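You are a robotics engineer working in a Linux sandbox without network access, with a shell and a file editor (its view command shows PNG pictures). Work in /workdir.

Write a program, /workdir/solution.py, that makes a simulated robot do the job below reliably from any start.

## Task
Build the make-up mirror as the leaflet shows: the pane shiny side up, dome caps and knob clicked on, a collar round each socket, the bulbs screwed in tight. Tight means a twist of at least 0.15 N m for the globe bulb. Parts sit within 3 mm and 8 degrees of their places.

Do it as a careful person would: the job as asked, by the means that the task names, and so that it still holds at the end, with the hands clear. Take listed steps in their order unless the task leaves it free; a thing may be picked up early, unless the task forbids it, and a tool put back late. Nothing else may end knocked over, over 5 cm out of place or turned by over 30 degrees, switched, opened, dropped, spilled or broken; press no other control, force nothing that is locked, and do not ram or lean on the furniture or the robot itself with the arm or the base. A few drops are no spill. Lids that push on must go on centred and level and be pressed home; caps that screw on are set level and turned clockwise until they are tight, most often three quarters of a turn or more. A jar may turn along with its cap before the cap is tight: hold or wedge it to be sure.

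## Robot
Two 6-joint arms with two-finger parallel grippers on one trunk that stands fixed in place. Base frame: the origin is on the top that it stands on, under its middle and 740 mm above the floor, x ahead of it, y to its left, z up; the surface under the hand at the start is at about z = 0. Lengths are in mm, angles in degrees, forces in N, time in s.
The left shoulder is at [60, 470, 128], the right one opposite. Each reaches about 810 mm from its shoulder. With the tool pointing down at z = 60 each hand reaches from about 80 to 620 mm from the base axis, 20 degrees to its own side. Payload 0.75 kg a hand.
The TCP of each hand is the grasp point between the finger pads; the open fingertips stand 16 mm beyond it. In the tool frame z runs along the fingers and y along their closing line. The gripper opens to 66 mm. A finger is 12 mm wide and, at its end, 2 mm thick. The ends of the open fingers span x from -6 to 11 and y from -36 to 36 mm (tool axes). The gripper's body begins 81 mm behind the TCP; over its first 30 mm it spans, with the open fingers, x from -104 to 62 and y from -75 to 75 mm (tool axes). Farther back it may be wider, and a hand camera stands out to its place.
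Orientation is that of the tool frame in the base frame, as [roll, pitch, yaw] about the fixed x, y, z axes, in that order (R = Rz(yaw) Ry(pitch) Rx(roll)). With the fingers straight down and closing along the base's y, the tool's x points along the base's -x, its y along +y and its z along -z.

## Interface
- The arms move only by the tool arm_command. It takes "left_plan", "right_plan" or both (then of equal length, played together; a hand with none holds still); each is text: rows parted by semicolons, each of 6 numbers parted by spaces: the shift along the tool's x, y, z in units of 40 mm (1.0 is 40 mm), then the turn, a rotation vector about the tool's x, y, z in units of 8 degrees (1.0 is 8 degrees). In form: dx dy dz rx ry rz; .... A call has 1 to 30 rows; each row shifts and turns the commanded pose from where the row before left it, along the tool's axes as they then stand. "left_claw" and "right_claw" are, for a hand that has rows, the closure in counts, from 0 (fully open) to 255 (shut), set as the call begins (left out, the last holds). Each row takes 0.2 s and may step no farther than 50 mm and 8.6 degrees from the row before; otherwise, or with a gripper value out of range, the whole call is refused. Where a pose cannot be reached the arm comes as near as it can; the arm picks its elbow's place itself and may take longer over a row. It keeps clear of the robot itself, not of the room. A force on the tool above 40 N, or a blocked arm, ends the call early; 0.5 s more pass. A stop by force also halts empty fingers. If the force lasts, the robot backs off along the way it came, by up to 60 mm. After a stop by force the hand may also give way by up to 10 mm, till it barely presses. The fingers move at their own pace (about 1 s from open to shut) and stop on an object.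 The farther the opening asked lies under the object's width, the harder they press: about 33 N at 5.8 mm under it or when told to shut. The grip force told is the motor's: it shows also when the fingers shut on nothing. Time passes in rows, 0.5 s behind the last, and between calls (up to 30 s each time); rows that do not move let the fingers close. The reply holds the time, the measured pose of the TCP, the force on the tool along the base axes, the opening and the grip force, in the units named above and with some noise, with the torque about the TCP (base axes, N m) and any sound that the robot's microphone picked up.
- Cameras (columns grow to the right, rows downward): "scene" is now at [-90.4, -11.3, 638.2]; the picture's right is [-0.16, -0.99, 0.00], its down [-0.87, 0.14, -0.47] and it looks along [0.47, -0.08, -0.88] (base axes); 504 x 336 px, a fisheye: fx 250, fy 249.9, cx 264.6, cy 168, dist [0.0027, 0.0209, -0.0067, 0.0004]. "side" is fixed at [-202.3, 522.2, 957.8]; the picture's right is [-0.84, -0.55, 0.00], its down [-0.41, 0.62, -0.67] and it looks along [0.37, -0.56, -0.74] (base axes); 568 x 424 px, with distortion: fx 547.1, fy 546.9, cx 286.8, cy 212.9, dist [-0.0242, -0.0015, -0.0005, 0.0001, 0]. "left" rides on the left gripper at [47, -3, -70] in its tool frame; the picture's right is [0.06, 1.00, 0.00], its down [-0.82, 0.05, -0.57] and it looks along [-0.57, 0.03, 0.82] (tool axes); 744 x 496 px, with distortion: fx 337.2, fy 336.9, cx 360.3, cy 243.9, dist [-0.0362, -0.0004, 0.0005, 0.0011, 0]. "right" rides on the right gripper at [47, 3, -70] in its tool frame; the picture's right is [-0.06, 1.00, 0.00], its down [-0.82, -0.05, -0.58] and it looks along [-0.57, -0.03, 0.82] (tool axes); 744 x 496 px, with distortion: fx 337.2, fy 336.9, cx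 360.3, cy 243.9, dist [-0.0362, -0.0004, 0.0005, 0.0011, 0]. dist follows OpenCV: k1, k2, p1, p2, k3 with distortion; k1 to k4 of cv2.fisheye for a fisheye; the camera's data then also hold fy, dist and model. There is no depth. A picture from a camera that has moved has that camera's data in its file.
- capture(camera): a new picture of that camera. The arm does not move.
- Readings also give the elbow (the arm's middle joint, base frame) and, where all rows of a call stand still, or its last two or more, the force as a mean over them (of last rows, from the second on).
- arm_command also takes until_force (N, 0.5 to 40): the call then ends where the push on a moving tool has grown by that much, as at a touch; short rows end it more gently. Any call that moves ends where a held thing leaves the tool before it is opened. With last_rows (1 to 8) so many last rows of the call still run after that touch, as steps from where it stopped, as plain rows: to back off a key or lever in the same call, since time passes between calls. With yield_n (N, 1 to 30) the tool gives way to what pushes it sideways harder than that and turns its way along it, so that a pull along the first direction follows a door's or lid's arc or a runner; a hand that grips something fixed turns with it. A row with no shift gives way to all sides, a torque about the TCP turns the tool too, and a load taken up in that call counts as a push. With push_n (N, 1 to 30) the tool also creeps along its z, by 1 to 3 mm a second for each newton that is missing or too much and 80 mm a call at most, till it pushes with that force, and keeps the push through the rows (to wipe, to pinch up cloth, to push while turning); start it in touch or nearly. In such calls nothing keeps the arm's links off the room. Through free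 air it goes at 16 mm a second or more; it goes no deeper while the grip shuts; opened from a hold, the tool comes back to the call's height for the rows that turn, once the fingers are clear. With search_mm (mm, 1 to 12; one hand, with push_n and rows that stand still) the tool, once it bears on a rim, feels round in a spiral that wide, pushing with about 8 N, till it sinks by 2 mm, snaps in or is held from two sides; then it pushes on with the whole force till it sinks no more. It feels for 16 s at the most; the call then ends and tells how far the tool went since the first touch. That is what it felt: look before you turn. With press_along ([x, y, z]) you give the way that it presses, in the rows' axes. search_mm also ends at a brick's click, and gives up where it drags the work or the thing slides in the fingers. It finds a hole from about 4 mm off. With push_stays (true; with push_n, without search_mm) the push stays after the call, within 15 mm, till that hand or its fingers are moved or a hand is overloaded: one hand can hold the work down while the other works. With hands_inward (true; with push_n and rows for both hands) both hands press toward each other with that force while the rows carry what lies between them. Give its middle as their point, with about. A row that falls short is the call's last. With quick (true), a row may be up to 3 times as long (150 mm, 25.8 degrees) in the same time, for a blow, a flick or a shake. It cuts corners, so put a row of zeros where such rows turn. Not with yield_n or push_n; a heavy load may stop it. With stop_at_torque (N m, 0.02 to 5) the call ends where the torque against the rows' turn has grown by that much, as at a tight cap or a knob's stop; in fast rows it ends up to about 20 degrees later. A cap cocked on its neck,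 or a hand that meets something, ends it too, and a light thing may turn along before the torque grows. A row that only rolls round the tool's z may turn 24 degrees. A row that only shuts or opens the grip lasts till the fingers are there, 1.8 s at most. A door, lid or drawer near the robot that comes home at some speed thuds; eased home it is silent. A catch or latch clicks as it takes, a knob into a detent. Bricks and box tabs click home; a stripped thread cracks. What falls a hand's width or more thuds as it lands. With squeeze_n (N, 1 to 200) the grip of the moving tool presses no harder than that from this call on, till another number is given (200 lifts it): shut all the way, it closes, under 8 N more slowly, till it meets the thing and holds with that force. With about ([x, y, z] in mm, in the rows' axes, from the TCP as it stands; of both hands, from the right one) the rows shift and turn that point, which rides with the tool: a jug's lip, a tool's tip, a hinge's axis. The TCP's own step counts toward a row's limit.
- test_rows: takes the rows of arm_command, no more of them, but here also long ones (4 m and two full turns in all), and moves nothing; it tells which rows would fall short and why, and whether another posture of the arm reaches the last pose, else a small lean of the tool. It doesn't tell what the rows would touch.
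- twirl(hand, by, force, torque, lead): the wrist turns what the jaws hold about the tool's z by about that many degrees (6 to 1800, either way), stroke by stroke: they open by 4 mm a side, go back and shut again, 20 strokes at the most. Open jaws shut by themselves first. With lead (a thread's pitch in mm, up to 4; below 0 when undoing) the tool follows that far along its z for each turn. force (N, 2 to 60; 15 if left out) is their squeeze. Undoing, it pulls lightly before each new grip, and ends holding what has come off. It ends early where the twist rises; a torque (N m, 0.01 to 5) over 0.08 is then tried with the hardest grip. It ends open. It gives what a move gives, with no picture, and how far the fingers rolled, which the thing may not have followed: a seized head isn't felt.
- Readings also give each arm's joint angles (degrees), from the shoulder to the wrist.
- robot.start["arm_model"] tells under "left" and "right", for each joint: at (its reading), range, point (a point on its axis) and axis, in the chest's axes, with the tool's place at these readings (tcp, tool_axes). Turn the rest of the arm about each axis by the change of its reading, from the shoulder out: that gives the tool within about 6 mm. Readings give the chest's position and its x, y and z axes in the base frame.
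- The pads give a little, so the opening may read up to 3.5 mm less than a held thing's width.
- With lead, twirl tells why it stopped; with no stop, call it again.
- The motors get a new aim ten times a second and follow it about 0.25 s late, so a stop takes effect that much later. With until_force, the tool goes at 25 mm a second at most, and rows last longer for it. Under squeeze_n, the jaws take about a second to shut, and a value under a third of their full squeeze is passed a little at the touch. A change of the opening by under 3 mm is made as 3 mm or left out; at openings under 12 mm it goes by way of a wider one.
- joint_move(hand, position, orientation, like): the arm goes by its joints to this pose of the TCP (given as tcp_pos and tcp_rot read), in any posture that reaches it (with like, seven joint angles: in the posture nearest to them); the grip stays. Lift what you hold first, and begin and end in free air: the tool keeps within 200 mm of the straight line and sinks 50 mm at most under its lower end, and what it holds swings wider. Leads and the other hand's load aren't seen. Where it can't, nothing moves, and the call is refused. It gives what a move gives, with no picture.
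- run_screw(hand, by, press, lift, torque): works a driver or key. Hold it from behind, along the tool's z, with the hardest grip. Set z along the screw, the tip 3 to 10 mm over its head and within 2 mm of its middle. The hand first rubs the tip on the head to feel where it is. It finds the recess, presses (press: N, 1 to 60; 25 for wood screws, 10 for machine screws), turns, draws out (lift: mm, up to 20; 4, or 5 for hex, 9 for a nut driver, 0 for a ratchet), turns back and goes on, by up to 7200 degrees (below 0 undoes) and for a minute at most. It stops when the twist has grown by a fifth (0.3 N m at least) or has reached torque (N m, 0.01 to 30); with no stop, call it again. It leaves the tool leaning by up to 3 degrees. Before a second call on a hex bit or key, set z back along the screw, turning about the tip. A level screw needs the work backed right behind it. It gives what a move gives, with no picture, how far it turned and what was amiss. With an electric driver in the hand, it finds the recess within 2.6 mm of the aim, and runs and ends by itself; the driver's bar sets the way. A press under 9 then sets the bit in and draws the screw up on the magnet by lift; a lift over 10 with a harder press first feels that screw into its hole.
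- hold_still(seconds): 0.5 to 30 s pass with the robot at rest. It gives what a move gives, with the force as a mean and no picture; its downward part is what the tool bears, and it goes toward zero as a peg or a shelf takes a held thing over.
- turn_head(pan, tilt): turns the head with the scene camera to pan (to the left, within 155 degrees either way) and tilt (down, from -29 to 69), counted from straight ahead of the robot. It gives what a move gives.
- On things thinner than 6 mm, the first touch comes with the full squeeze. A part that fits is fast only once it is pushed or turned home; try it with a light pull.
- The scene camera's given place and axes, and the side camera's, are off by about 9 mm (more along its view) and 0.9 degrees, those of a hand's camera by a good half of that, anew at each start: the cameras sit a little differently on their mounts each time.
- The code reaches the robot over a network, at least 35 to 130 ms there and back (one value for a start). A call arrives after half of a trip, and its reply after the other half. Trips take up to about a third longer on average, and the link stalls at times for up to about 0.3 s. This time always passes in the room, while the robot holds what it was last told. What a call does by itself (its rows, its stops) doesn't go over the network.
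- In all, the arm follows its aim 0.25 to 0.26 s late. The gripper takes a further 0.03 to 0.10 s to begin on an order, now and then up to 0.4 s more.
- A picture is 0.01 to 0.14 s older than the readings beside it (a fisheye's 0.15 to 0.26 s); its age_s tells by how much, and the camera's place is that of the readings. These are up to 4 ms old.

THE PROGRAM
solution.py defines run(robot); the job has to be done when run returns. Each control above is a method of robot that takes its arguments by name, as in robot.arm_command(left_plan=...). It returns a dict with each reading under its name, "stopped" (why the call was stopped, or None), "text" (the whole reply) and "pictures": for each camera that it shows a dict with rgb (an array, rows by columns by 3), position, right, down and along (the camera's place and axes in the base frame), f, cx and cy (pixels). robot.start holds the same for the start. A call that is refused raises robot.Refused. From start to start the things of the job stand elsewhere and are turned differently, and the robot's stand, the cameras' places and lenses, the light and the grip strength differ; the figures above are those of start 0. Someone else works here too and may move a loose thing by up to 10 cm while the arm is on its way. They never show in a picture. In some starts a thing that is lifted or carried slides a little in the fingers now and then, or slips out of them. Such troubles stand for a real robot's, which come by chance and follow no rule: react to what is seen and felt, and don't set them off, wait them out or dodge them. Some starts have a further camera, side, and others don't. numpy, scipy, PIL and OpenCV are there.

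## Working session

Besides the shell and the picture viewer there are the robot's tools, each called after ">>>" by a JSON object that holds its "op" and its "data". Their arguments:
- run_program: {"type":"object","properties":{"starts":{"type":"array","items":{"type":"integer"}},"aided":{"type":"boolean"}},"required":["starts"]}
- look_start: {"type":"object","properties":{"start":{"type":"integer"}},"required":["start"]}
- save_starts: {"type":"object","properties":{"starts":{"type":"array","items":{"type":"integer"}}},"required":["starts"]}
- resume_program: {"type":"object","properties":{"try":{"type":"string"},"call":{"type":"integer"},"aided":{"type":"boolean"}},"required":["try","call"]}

Start 0 reads:
time: 0.0
left_tcp_pos: [396.8, 469.9, 294.0]
left_tcp_rot: [179.8, -0.8, 179.8]
left_force: [0.1, -0.6, -0.1]
left_ft_torque: [-0.01, 0.02, 0.0]
left_gripper_width: 66.0
left_grasp_force: 0.0
left_joint angles: [0.2, -2.5, 0.0, 80.3, -0.2, 103.0, -0.1]
left_elbow: [107.1, 470.0, 429.9]
right_tcp_pos: [348.0, -370.8, 299.5]
right_tcp_rot: [-179.8, -0.8, -179.9]
right_force: [0.2, -1.3, -0.3]
right_ft_torque: [0.0, -0.03, 0.03]
right_gripper_width: 66.0
right_grasp_force: 0.1
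right_joint angles: [19.0, -8.5, 0.0, 85.8, 0.1, 103.5, 18.9]
right_elbow: [74.0, -465.2, 434.1]
chest position: [0.0, 0.1, 128.0]
chest axes: [[1.0, -0.0002, 0.0], [0.0002, 1.0, 0.0], [0.0, 0.0, 1.0]]
head pan, tilt: [-9.3, 61.9]
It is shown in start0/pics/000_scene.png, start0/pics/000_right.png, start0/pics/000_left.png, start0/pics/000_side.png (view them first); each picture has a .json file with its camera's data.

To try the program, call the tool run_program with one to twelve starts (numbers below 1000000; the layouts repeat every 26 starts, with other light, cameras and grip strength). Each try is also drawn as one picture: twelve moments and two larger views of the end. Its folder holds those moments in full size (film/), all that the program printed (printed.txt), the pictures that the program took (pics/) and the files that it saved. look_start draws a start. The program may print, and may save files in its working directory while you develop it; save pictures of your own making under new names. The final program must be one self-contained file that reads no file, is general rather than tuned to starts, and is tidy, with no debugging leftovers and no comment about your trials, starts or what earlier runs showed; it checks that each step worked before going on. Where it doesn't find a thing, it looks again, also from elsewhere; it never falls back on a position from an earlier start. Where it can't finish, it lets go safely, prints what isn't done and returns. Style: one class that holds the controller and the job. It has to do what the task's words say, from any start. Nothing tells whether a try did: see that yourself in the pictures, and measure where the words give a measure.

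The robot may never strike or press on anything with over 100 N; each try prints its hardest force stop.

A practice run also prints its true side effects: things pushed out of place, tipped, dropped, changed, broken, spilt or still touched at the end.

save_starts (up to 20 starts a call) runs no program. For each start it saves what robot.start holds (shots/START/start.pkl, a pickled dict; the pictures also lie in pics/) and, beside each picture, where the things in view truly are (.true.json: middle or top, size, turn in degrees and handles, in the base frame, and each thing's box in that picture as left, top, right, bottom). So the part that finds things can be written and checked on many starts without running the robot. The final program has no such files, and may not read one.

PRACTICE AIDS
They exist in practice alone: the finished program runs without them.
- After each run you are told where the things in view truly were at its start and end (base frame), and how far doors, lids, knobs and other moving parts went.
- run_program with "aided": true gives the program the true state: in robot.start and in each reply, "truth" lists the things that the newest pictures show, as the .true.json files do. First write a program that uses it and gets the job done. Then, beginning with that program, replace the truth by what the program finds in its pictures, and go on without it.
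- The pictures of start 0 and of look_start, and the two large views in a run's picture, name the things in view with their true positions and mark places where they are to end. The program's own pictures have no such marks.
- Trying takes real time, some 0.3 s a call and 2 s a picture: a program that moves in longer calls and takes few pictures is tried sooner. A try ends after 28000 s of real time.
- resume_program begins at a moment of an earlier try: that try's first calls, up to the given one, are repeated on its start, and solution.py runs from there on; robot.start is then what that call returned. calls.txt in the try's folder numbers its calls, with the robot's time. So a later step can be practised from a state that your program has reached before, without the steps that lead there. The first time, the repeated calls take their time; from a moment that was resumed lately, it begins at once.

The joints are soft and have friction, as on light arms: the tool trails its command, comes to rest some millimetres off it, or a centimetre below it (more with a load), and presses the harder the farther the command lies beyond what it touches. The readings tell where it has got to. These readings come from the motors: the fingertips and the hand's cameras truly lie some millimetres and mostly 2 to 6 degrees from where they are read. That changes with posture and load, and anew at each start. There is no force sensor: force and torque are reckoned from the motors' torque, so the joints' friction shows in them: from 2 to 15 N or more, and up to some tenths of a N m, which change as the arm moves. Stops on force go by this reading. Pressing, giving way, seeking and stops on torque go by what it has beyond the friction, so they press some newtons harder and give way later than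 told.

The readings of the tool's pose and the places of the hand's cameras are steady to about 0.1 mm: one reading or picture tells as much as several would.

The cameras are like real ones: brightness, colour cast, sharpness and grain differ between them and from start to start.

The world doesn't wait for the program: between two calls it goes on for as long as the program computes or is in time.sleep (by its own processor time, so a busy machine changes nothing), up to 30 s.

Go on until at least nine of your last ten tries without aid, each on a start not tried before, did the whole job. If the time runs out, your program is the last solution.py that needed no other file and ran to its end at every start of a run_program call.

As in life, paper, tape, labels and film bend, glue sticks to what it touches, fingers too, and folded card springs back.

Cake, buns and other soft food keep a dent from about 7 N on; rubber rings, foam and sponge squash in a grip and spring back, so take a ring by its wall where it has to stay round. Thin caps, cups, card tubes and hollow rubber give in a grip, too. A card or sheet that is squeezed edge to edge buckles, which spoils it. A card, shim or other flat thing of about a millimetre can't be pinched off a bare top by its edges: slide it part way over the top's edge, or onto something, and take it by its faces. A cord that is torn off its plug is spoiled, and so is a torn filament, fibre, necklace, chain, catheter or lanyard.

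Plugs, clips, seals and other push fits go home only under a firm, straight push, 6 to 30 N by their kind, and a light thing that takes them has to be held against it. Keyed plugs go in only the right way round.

```bash
cd /workdir; ls -laR . | head -60; nproc; free -g; python3 -c "import cv2, numpy, scipy; print(cv2.__version__, numpy.__version__, scipy.__version__)"
```

```text
.:
total 16
drwxr-xr-x  4 agent agent 4096 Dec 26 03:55 .
drwxr-xr-x 22 root  root  4096 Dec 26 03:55 ..
drwxr-xr-x  2 agent agent 4096 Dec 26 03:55 pics
drwxr-xr-x  3 agent agent 4096 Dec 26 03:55 start0

./pics:
total 8
drwxr-xr-x 2 agent agent 4096 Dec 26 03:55 .
drwxr-xr-x 4 agent agent 4096 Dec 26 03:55 ..

./start0:
total 12
drwxr-xr-x 3 agent agent 4096 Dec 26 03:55 .
drwxr-xr-x 4 agent agent 4096 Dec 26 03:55 ..
drwxr-xr-x 2 agent agent 4096 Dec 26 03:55 pics

./start0/pics:
total 1660
drwxr-xr-x 2 agent agent   4096 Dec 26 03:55 .
drwxr-xr-x 3 agent agent   4096 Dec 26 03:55 ..
-rw-r--r-- 1 agent agent    273 Jan  1  1970 000_left.json
-rw-r--r-- 1 agent agent 482939 Jan  1  1970 000_left.png
-rw-r--r-- 1 agent agent    277 Jan  1  1970 000_right.json
-rw-r--r-- 1 agent agent 509411 Jan  1  1970 000_right.png
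-rw-r--r-- 1 agent agent    272 Jan  1  1970 000_scene.json
-rw-r--r-- 1 agent agent 280455 Jan  1  1970 000_scene.png
-rw-r--r-- 1 agent agent    276 Jan  1  1970 000_side.json
-rw-r--r-- 1 agent agent 394920 Jan  1  1970 000_side.png
2
               total        used        free      shared  buff/cache   available
Mem:               3           0           3           0           0           3
Swap:              0           0           0
4.12.0 2.3.5 1.16.1
```

View /workdir/start0/pics/000_scene.png

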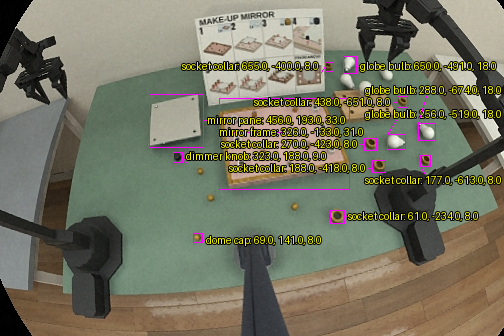

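View /workdir/start0/pics/000_right.png

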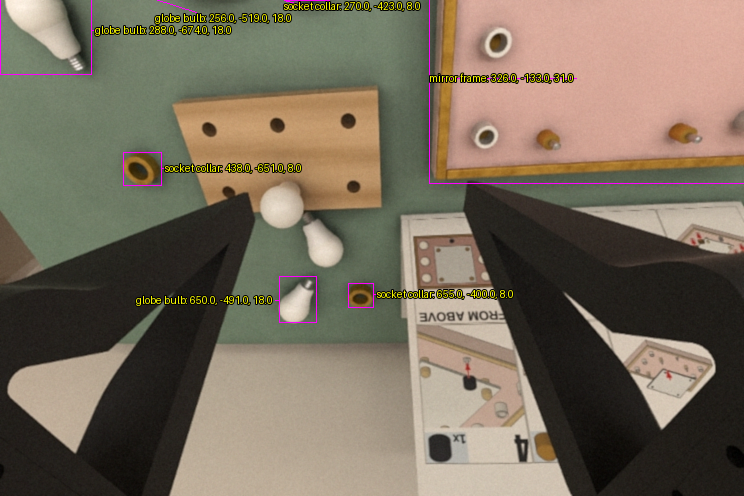

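View /workdir/start0/pics/000_left.png

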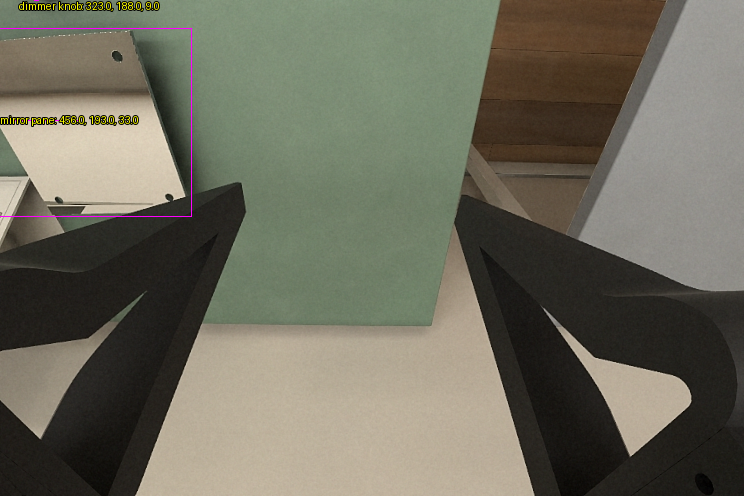

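View /workdir/start0/pics/000_side.png

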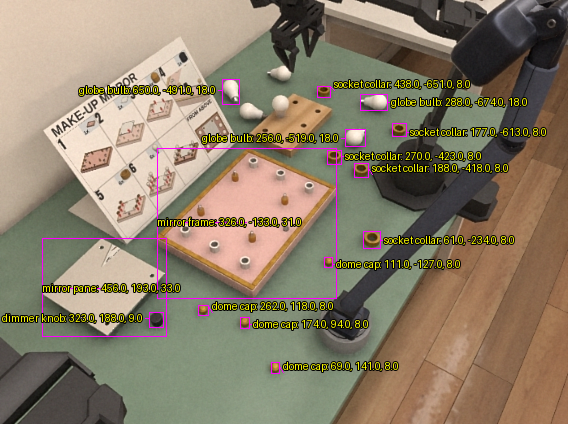

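>>> {"op": "save_starts", "data": {"starts": [0,1,2,3,4,5,6,7,8,9,10,11,12,13,14,15,16,17,18,19]}}

```text
shots/0: start.pkl, pics/000_scene.true.json, pics/000_right.true.json, pics/000_left.true.json, pics/000_side.true.json
shots/1: start.pkl, pics/000_scene.true.json, pics/000_right.true.json, pics/000_left.true.json, pics/000_side.true.json
shots/2: start.pkl, pics/000_scene.true.json, pics/000_right.true.json, pics/000_left.true.json, pics/000_side.true.json
shots/3: start.pkl, pics/000_scene.true.json, pics/000_right.true.json, pics/000_left.true.json, pics/000_side.true.json
shots/4: start.pkl, pics/000_scene.true.json, pics/000_right.true.json, pics/000_left.true.json, pics/000_side.true.json
shots/5: start.pkl, pics/000_scene.true.json, pics/000_right.true.json, pics/000_left.true.json, pics/000_side.true.json
shots/6: start.pkl, pics/000_scene.true.json, pics/000_right.true.json, pics/000_left.true.json, pics/000_side.true.json
shots/7: start.pkl, pics/000_scene.true.json, pics/000_right.true.json, pics/000_left.true.json, pics/000_side.true.json
shots/8: start.pkl, pics/000_scene.true.json, pics/000_right.true.json, pics/000_left.true.json, pics/000_side.true.json
shots/9: start.pkl, pics/000_scene.true.json, pics/000_right.true.json, pics/000_left.true.json, pics/000_side.true.json
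shots/10: start.pkl, pics/000_scene.true.json, pics/000_right.true.json, pics/000_left.true.json, pics/000_side.true.json
shots/11: start.pkl, pics/000_scene.true.json, pics/000_right.true.json, pics/000_left.true.json, pics/000_side.true.json
shots/12: start.pkl, pics/000_scene.true.json, pics/000_right.true.json, pics/000_left.true.json, pics/000_side.true.json
shots/13: start.pkl, pics/000_scene.true.json, pics/000_right.true.json, pics/000_left.true.json, pics/000_side.true.json
shots/14: start.pkl, pics/000_scene.true.json, pics/000_right.true.json, pics/000_left.true.json, pics/000_side.true.json
shots/15: start.pkl, pics/000_scene.true.json, pics/000_right.true.json, pics/000_left.true.json, pics/000_side.true.json
shots/16: start.pkl, pics/000_scene.true.json, pics/000_right.true.json, pics/000_left.true.json, pics/000_side.true.json
shots/17: start.pkl, pics/000_scene.true.json, pics/000_right.true.json, pics/000_left.true.json, pics/000_side.true.json
shots/18: start.pkl, pics/000_scene.true.json, pics/000_right.true.json, pics/000_left.true.json, pics/000_side.true.json
shots/19: start.pkl, pics/000_scene.true.json, pics/000_right.true.json, pics/000_left.true.json, pics/000_side.true.json
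```

```bash
cd /workdir; cat start0/pics/*.json; ls -R shots | head -40
```

```text
{"position": [351.2, 465.6, 363.8], "right": [-0.0561, 0.9984, 0.0048], "down": [0.825, 0.0437, 0.5634], "along": [0.5622, 0.0355, -0.8262], "f": 337.2, "cx": 360.3, "cy": 243.9, "fy": 336.9, "dist": [-0.0362, -0.0004, 0.0005, 0.0011, 0], "model": "radial", "age_s": 0.035}{"position": [301.7, -366.8, 369.9], "right": [0.0592, 0.9983, -0.0042], "down": [0.8244, -0.0465, 0.5641], "along": [0.5629, -0.0369, -0.8257], "f": 337.2, "cx": 360.3, "cy": 243.9, "fy": 336.9, "dist": [-0.0362, -0.0004, 0.0005, 0.0011, 0], "model": "radial", "age_s": 0.024}{"position": [-90.4, -11.3, 638.2], "right": [-0.1614, -0.9869, 0.0], "down": [-0.8703, 0.1423, -0.4715], "along": [0.4653, -0.0761, -0.8819], "f": 250.0, "cx": 264.6, "cy": 168.0, "fy": 249.9, "dist": [0.0027, 0.0209, -0.0067, 0.0004], "model": "fisheye", "age_s": 0.235}{"position": [-202.3, 522.2, 957.8], "right": [-0.8367, -0.5477, 0.0], "down": [-0.4072, 0.622, -0.6688], "along": [0.3663, -0.5596, -0.7434], "f": 547.1, "cx": 286.8, "cy": 212.9, "fy": 546.9, "dist": [-0.0242, -0.0015, -0.0005, 0.0001, 0], "model": "radial", "age_s": 0.075}shots:
0
1
10
11
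12
13
14
15
16
17
18
19
2
3
4
5
6
7
8
9

shots/0:
pics
start.pkl

shots/0/pics:
000_left.json
000_left.png
000_left.true.json
000_right.json
000_right.png
000_right.true.json
000_scene.json
000_scene.png
000_scene.true.json
000_side.json
000_side.png
000_side.true.json
```

>>> {"op": "save_starts", "data": {"starts": [20,21,22,23,24,25]}}

```text
shots/20: start.pkl, pics/000_scene.true.json, pics/000_right.true.json, pics/000_left.true.json, pics/000_side.true.json
shots/21: start.pkl, pics/000_scene.true.json, pics/000_right.true.json, pics/000_left.true.json, pics/000_side.true.json
shots/22: start.pkl, pics/000_scene.true.json, pics/000_right.true.json, pics/000_left.true.json, pics/000_side.true.json
shots/23: start.pkl, pics/000_scene.true.json, pics/000_right.true.json, pics/000_left.true.json, pics/000_side.true.json
shots/24: start.pkl, pics/000_scene.true.json, pics/000_right.true.json, pics/000_left.true.json, pics/000_side.true.json
shots/25: start.pkl, pics/000_scene.true.json, pics/000_right.true.json, pics/000_left.true.json, pics/000_side.true.json
```

```bash
cd /workdir; cat shots/0/pics/000_side.true.json; echo; python3 -c "
import pickle
d=pickle.load(open('shots/0/start.pkl','rb'))
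for k,v in d.items():
    if k=='pictures':
        for kk,vv in v.items(): print(kk,{a:(b if a!='rgb' else b.shape) for a,b in vv.items()})
    else: print(k,':',v)
"
```

```text
{"time_s": 0.0, "things": [{"name": "mirror frame", "centre": [326.0, -133.0, 31.0], "size": [350.0, 260.0, 62.0], "yaw": -89.0, "tilt": 0, "foot_top_z": [0.0, 62.0], "box": [157, 148, 336, 298]}, {"name": "mirror pane", "centre": [456.0, 193.0, 33.0], "size": [170.0, 180.0, 5.0], "yaw": -88.0, "tilt": 0, "foot_top_z": [30.0, 35.0], "box": [42, 238, 166, 336]}, {"name": "socket collar", "centre": [188.0, -418.0, 8.0], "size": [36.0, 36.0, 16.0], "yaw": 68.0, "tilt": 0, "foot_top_z": [0.0, 16.0], "box": [354, 163, 368, 177]}, {"name": "socket collar", "centre": [655.0, -400.0, 8.0], "size": [36.0, 36.0, 16.0], "yaw": 86.0, "tilt": 0, "foot_top_z": [0.0, 16.0]}, {"name": "socket collar", "centre": [270.0, -423.0, 8.0], "size": [36.0, 36.0, 16.0], "yaw": -12.0, "tilt": 0, "foot_top_z": [0.0, 16.0], "box": [327, 150, 341, 164]}, {"name": "socket collar", "centre": [61.0, -234.0, 8.0], "size": [36.0, 36.0, 16.0], "yaw": -155.0, "tilt": 0, "foot_top_z": [0.0, 16.0], "box": [363, 231, 380, 248]}, {"name": "socket collar", "centre": [438.0, -651.0, 8.0], "size": [36.0, 36.0, 16.0], "yaw": -72.0, "tilt": 0, "foot_top_z": [0.0, 16.0], "box": [317, 86, 330, 97]}, {"name": "socket collar", "centre": [177.0, -613.0, 8.0], "size": [36.0, 36.0, 16.0], "yaw": 61.0, "tilt": 0, "foot_top_z": [0.0, 16.0], "box": [392, 123, 406, 136]}, {"name": "dome cap", "centre": [111.0, -127.0, 8.0], "size": [18.0, 18.0, 16.0], "yaw": 49.0, "tilt": 0, "foot_top_z": [0.0, 16.0], "box": [324, 257, 332, 267]}, {"name": "dome cap", "centre": [174.0, 94.0, 8.0], "size": [18.0, 18.0, 16.0], "yaw": 177.0, "tilt": 0, "foot_top_z": [0.0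, 16.0], "box": [240, 317, 249, 328]}, {"name": "dome cap", "centre": [69.0, 141.0, 8.0], "size": [18.0, 18.0, 16.0], "yaw": 53.0, "tilt": 0, "foot_top_z": [0.0, 16.0], "box": [271, 362, 279, 373]}, {"name": "dome cap", "centre": [262.0, 118.0, 8.0], "size": [18.0, 18.0, 16.0], "yaw": 88.0, "tilt": 0, "foot_top_z": [0.0, 16.0], "box": [198, 305, 208, 315]}, {"name": "dimmer knob", "centre": [323.0, 188.0, 9.0], "size": [24.0, 24.0, 18.0], "yaw": 58.0, "tilt": 0, "foot_top_z": [0.0, 18.0], "box": [149, 312, 163, 327]}, {"name": "globe bulb", "centre": [650.0, -491.0, 18.0], "size": [45.0, 45.0, 80.0], "yaw": 145.0, "tilt": 74, "foot_top_z": [-15.0, 50.0], "box": [222, 79, 239, 104]}, {"name": "globe bulb", "centre": [256.0, -519.0, 18.0], "size": [45.0, 45.0, 80.0], "yaw": -90.0, "tilt": 74, "foot_top_z": [-15.0, 50.0], "box": [345, 129, 365, 146]}, {"name": "globe bulb", "centre": [288.0, -674.0, 18.0], "size": [45.0, 45.0, 80.0], "yaw": 5.0, "tilt": 74, "foot_top_z": [-15.0, 50.0], "box": [360, 94, 387, 110]}]}
stopped : None
text : time: 0.0
left_tcp_pos: [396.8, 469.9, 294.0]
left_tcp_rot: [179.8, -0.8, 179.8]
left_force: [0.1, -0.6, -0.1]
left_ft_torque: [-0.01, 0.02, 0.0]
left_gripper_width: 66.0
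left_grasp_force: 0.0
left_joint angles: [0.2, -2.5, 0.0, 80.3, -0.2, 103.0, -0.1]
left_elbow: [107.1, 470.0, 429.9]
right_tcp_pos: [348.0, -370.8, 299.5]
right_tcp_rot: [-179.8, -0.8, -179.9]
right_force: [0.2, -1.3, -0.3]
right_ft_torque: [0.0, -0.03, 0.03]
right_gripper_width: 66.0
right_grasp_force: 0.1
right_joint angles: [19.0, -8.5, 0.0, 85.8, 0.1, 103.5, 18.9]
right_elbow: [74.0, -465.2, 434.1]
chest position: [0.0, 0.1, 128.0]
chest axes: [[1.0, -0.0002, 0.0], [0.0002, 1.0, 0.0], [0.0, 0.0, 1.0]]
head pan, tilt: [-9.3, 61.9]
time : 0.0
left_tcp_pos : [396.8, 469.9, 294.0]
left_tcp_rot : [179.8, -0.8, 179.8]
left_force : [0.1, -0.6, -0.1]
left_ft_torque : [-0.01, 0.02, 0.0]
left_gripper_width : 66.0
left_grasp_force : 0.0
left_joint angles : [0.2, -2.5, 0.0, 80.3, -0.2, 103.0, -0.1]
left_elbow : [107.1, 470.0, 429.9]
right_tcp_pos : [348.0, -370.8, 299.5]
right_tcp_rot : [-179.8, -0.8, -179.9]
right_force : [0.2, -1.3, -0.3]
right_ft_torque : [0.0, -0.03, 0.03]
right_gripper_width : 66.0
right_grasp_force : 0.1
right_joint angles : [19.0, -8.5, 0.0, 85.8, 0.1, 103.5, 18.9]
right_elbow : [74.0, -465.2, 434.1]
chest position : [0.0, 0.1, 128.0]
chest axes : [[1.0, -0.0002, 0.0], [0.0002, 1.0, 0.0], [0.0, 0.0, 1.0]]
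head pan, tilt : [-9.3, 61.9]
scene {'position': array([-90.4, -11.3, 638.2]), 'right': array([-0.1614, -0.9869,  0.    ]), 'down': array([-0.8703,  0.1423, -0.4715]), 'along': array([ 0.4653, -0.0761, -0.8819]), 'f': 250.0, 'cx': 264.6, 'cy': 168.0, 'fy': 249.9, 'dist': array([ 0.0027,  0.0209, -0.0067,  0.0004]), 'model': 'fisheye', 'age_s': 0.235, 'rgb': (336, 504, 3)}
right {'position': array([ 301.7, -366.8,  369.9]), 'right': array([ 0.0592,  0.9983, -0.0042]), 'down': array([ 0.8244, -0.0465,  0.5641]), 'along': array([ 0.5629, -0.0369, -0.8257]), 'f': 337.2, 'cx': 360.3, 'cy': 243.9, 'fy': 336.9, 'dist': array([-0.0362, -0.0004,  0.0005,  0.0011,  0.    ]), 'model': 'radial', 'age_s': 0.024, 'rgb': (496, 744, 3)}
left {'position': array([351.2, 465.6, 363.8]), 'right': array([-0.0561,  0.9984,  0.0048]), 'down': array([0.825 , 0.0437, 0.5634]), 'along': array([ 0.5622,  0.0355, -0.8262]), 'f': 337.2, 'cx': 360.3, 'cy': 243.9, 'fy': 336.9, 'dist': array([-0.0362, -0.0004,  0.0005,  0.0011,  0.    ]), 'model': 'radial', 'age_s': 0.035, 'rgb': (496, 744, 3)}
side {'position': array([-202.3,  522.2,  957.8]), 'right': array([-0.8367, -0.5477,  0.    ]), 'down': array([-0.4072,  0.622 , -0.6688]), 'along': array([ 0.3663, -0.5596, -0.7434]), 'f': 547.1, 'cx': 286.8, 'cy': 212.9, 'fy': 546.9, 'dist': array([-0.0242, -0.0015, -0.0005,  0.0001,  0.    ]), 'model': 'radial', 'age_s': 0.075, 'rgb': (424, 568, 3)}
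arm_model : {'left': {'at': [0.16, -2.48, 0.0, 80.33, -0.22, 103.04, -0.12], 'range': [[-175.0, 175.0], [-104.0, 70.0], [0.0, 0.0], [2.0, 178.0], [-175.0, 175.0], [-105.0, 126.0], [-175.0, 175.0]], 'point': [[60.0, 470.0, -48.0], [60.0, 470.0, 0.0], [60.0, 470.0, 0.0], [106.5, 469.9, 302.3], [302.0, 469.3, 344.4], [399.8, 469.0, 365.5], [398.2, 469.4, 260.8]], 'axis': [[0.0, 0.0, -1.0], [0.0029, 1.0, 0.0], [0.0, 0.0, 0.0], [0.0029, 1.0, 0.0], [-0.9776, 0.0028, -0.2105], [0.0021, 1.0, 0.0037], [0.0155, -0.0038, 0.9999]], 'slides': [False, False, False, False, False, False, False], 'tcp': [396.8, 469.8, 165.8], 'tool_axes': [[-0.9999, 0.0034, 0.0147], [0.0034, 1.0, 0.0037], [-0.0147, 0.0037, -0.9999]]}, 'right': {'at': [18.97, -8.45, 0.0, 85.78, 0.08, 103.51, 18.87], 'range': [[-175.0, 175.0], [-104.0, 70.0], [0.0, 0.0], [2.0, 178.0], [-175.0, 175.0], [-105.0, 126.0], [-175.0, 175.0]], 'point': [[60.0, -470.0, -48.0], [60.0, -470.0, 0.0], [60.0, -470.0, 0.0], [74.0, -465.2, 305.5], [258.5, -401.7, 349.4], [350.8, -370.0, 371.3], [349.3, -370.4, 266.6]], 'axis': [[0.0, 0.0, 1.0], [-0.3251, 0.9457, 0.0], [0.0, 0.0, 0.0], [-0.3251, 0.9457, 0.0], [0.9227, 0.3172, 0.2193], [-0.3254, 0.9456, 0.0014], [-0.0143, -0.0034, -0.9999]], 'slides': [False, False, False, False, False, False, False], 'tcp': [348.0, -370.7, 171.6], 'tool_axes': [[-0.9999, -0.0013, 0.0135], [-0.0013, 1.0, -0.0034], [-0.0135, -0.0034, -0.9999]]}}
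```

```bash
cd /workdir; mkdir -p tmp; python3 -c "
import cv2,numpy as np
for g in range(3):
    ims=[]
    for s in range(g*9,min(26,g*9+9)):
        im=cv2.imread(f'shots/{s}/pics/000_scene.png'); cv2.putText(im,str(s),(5,25),0,0.9,(0,255,255),2); ims.append(im)
    while len(ims)<9: ims.append(ims[0]*0)
    cv2.imwrite(f'tmp/scenes{g}.png',np.vstack([np.hstack(ims[i*3:i*3+3]) for i in range(3)]))
"
```

```text
(no output)
```

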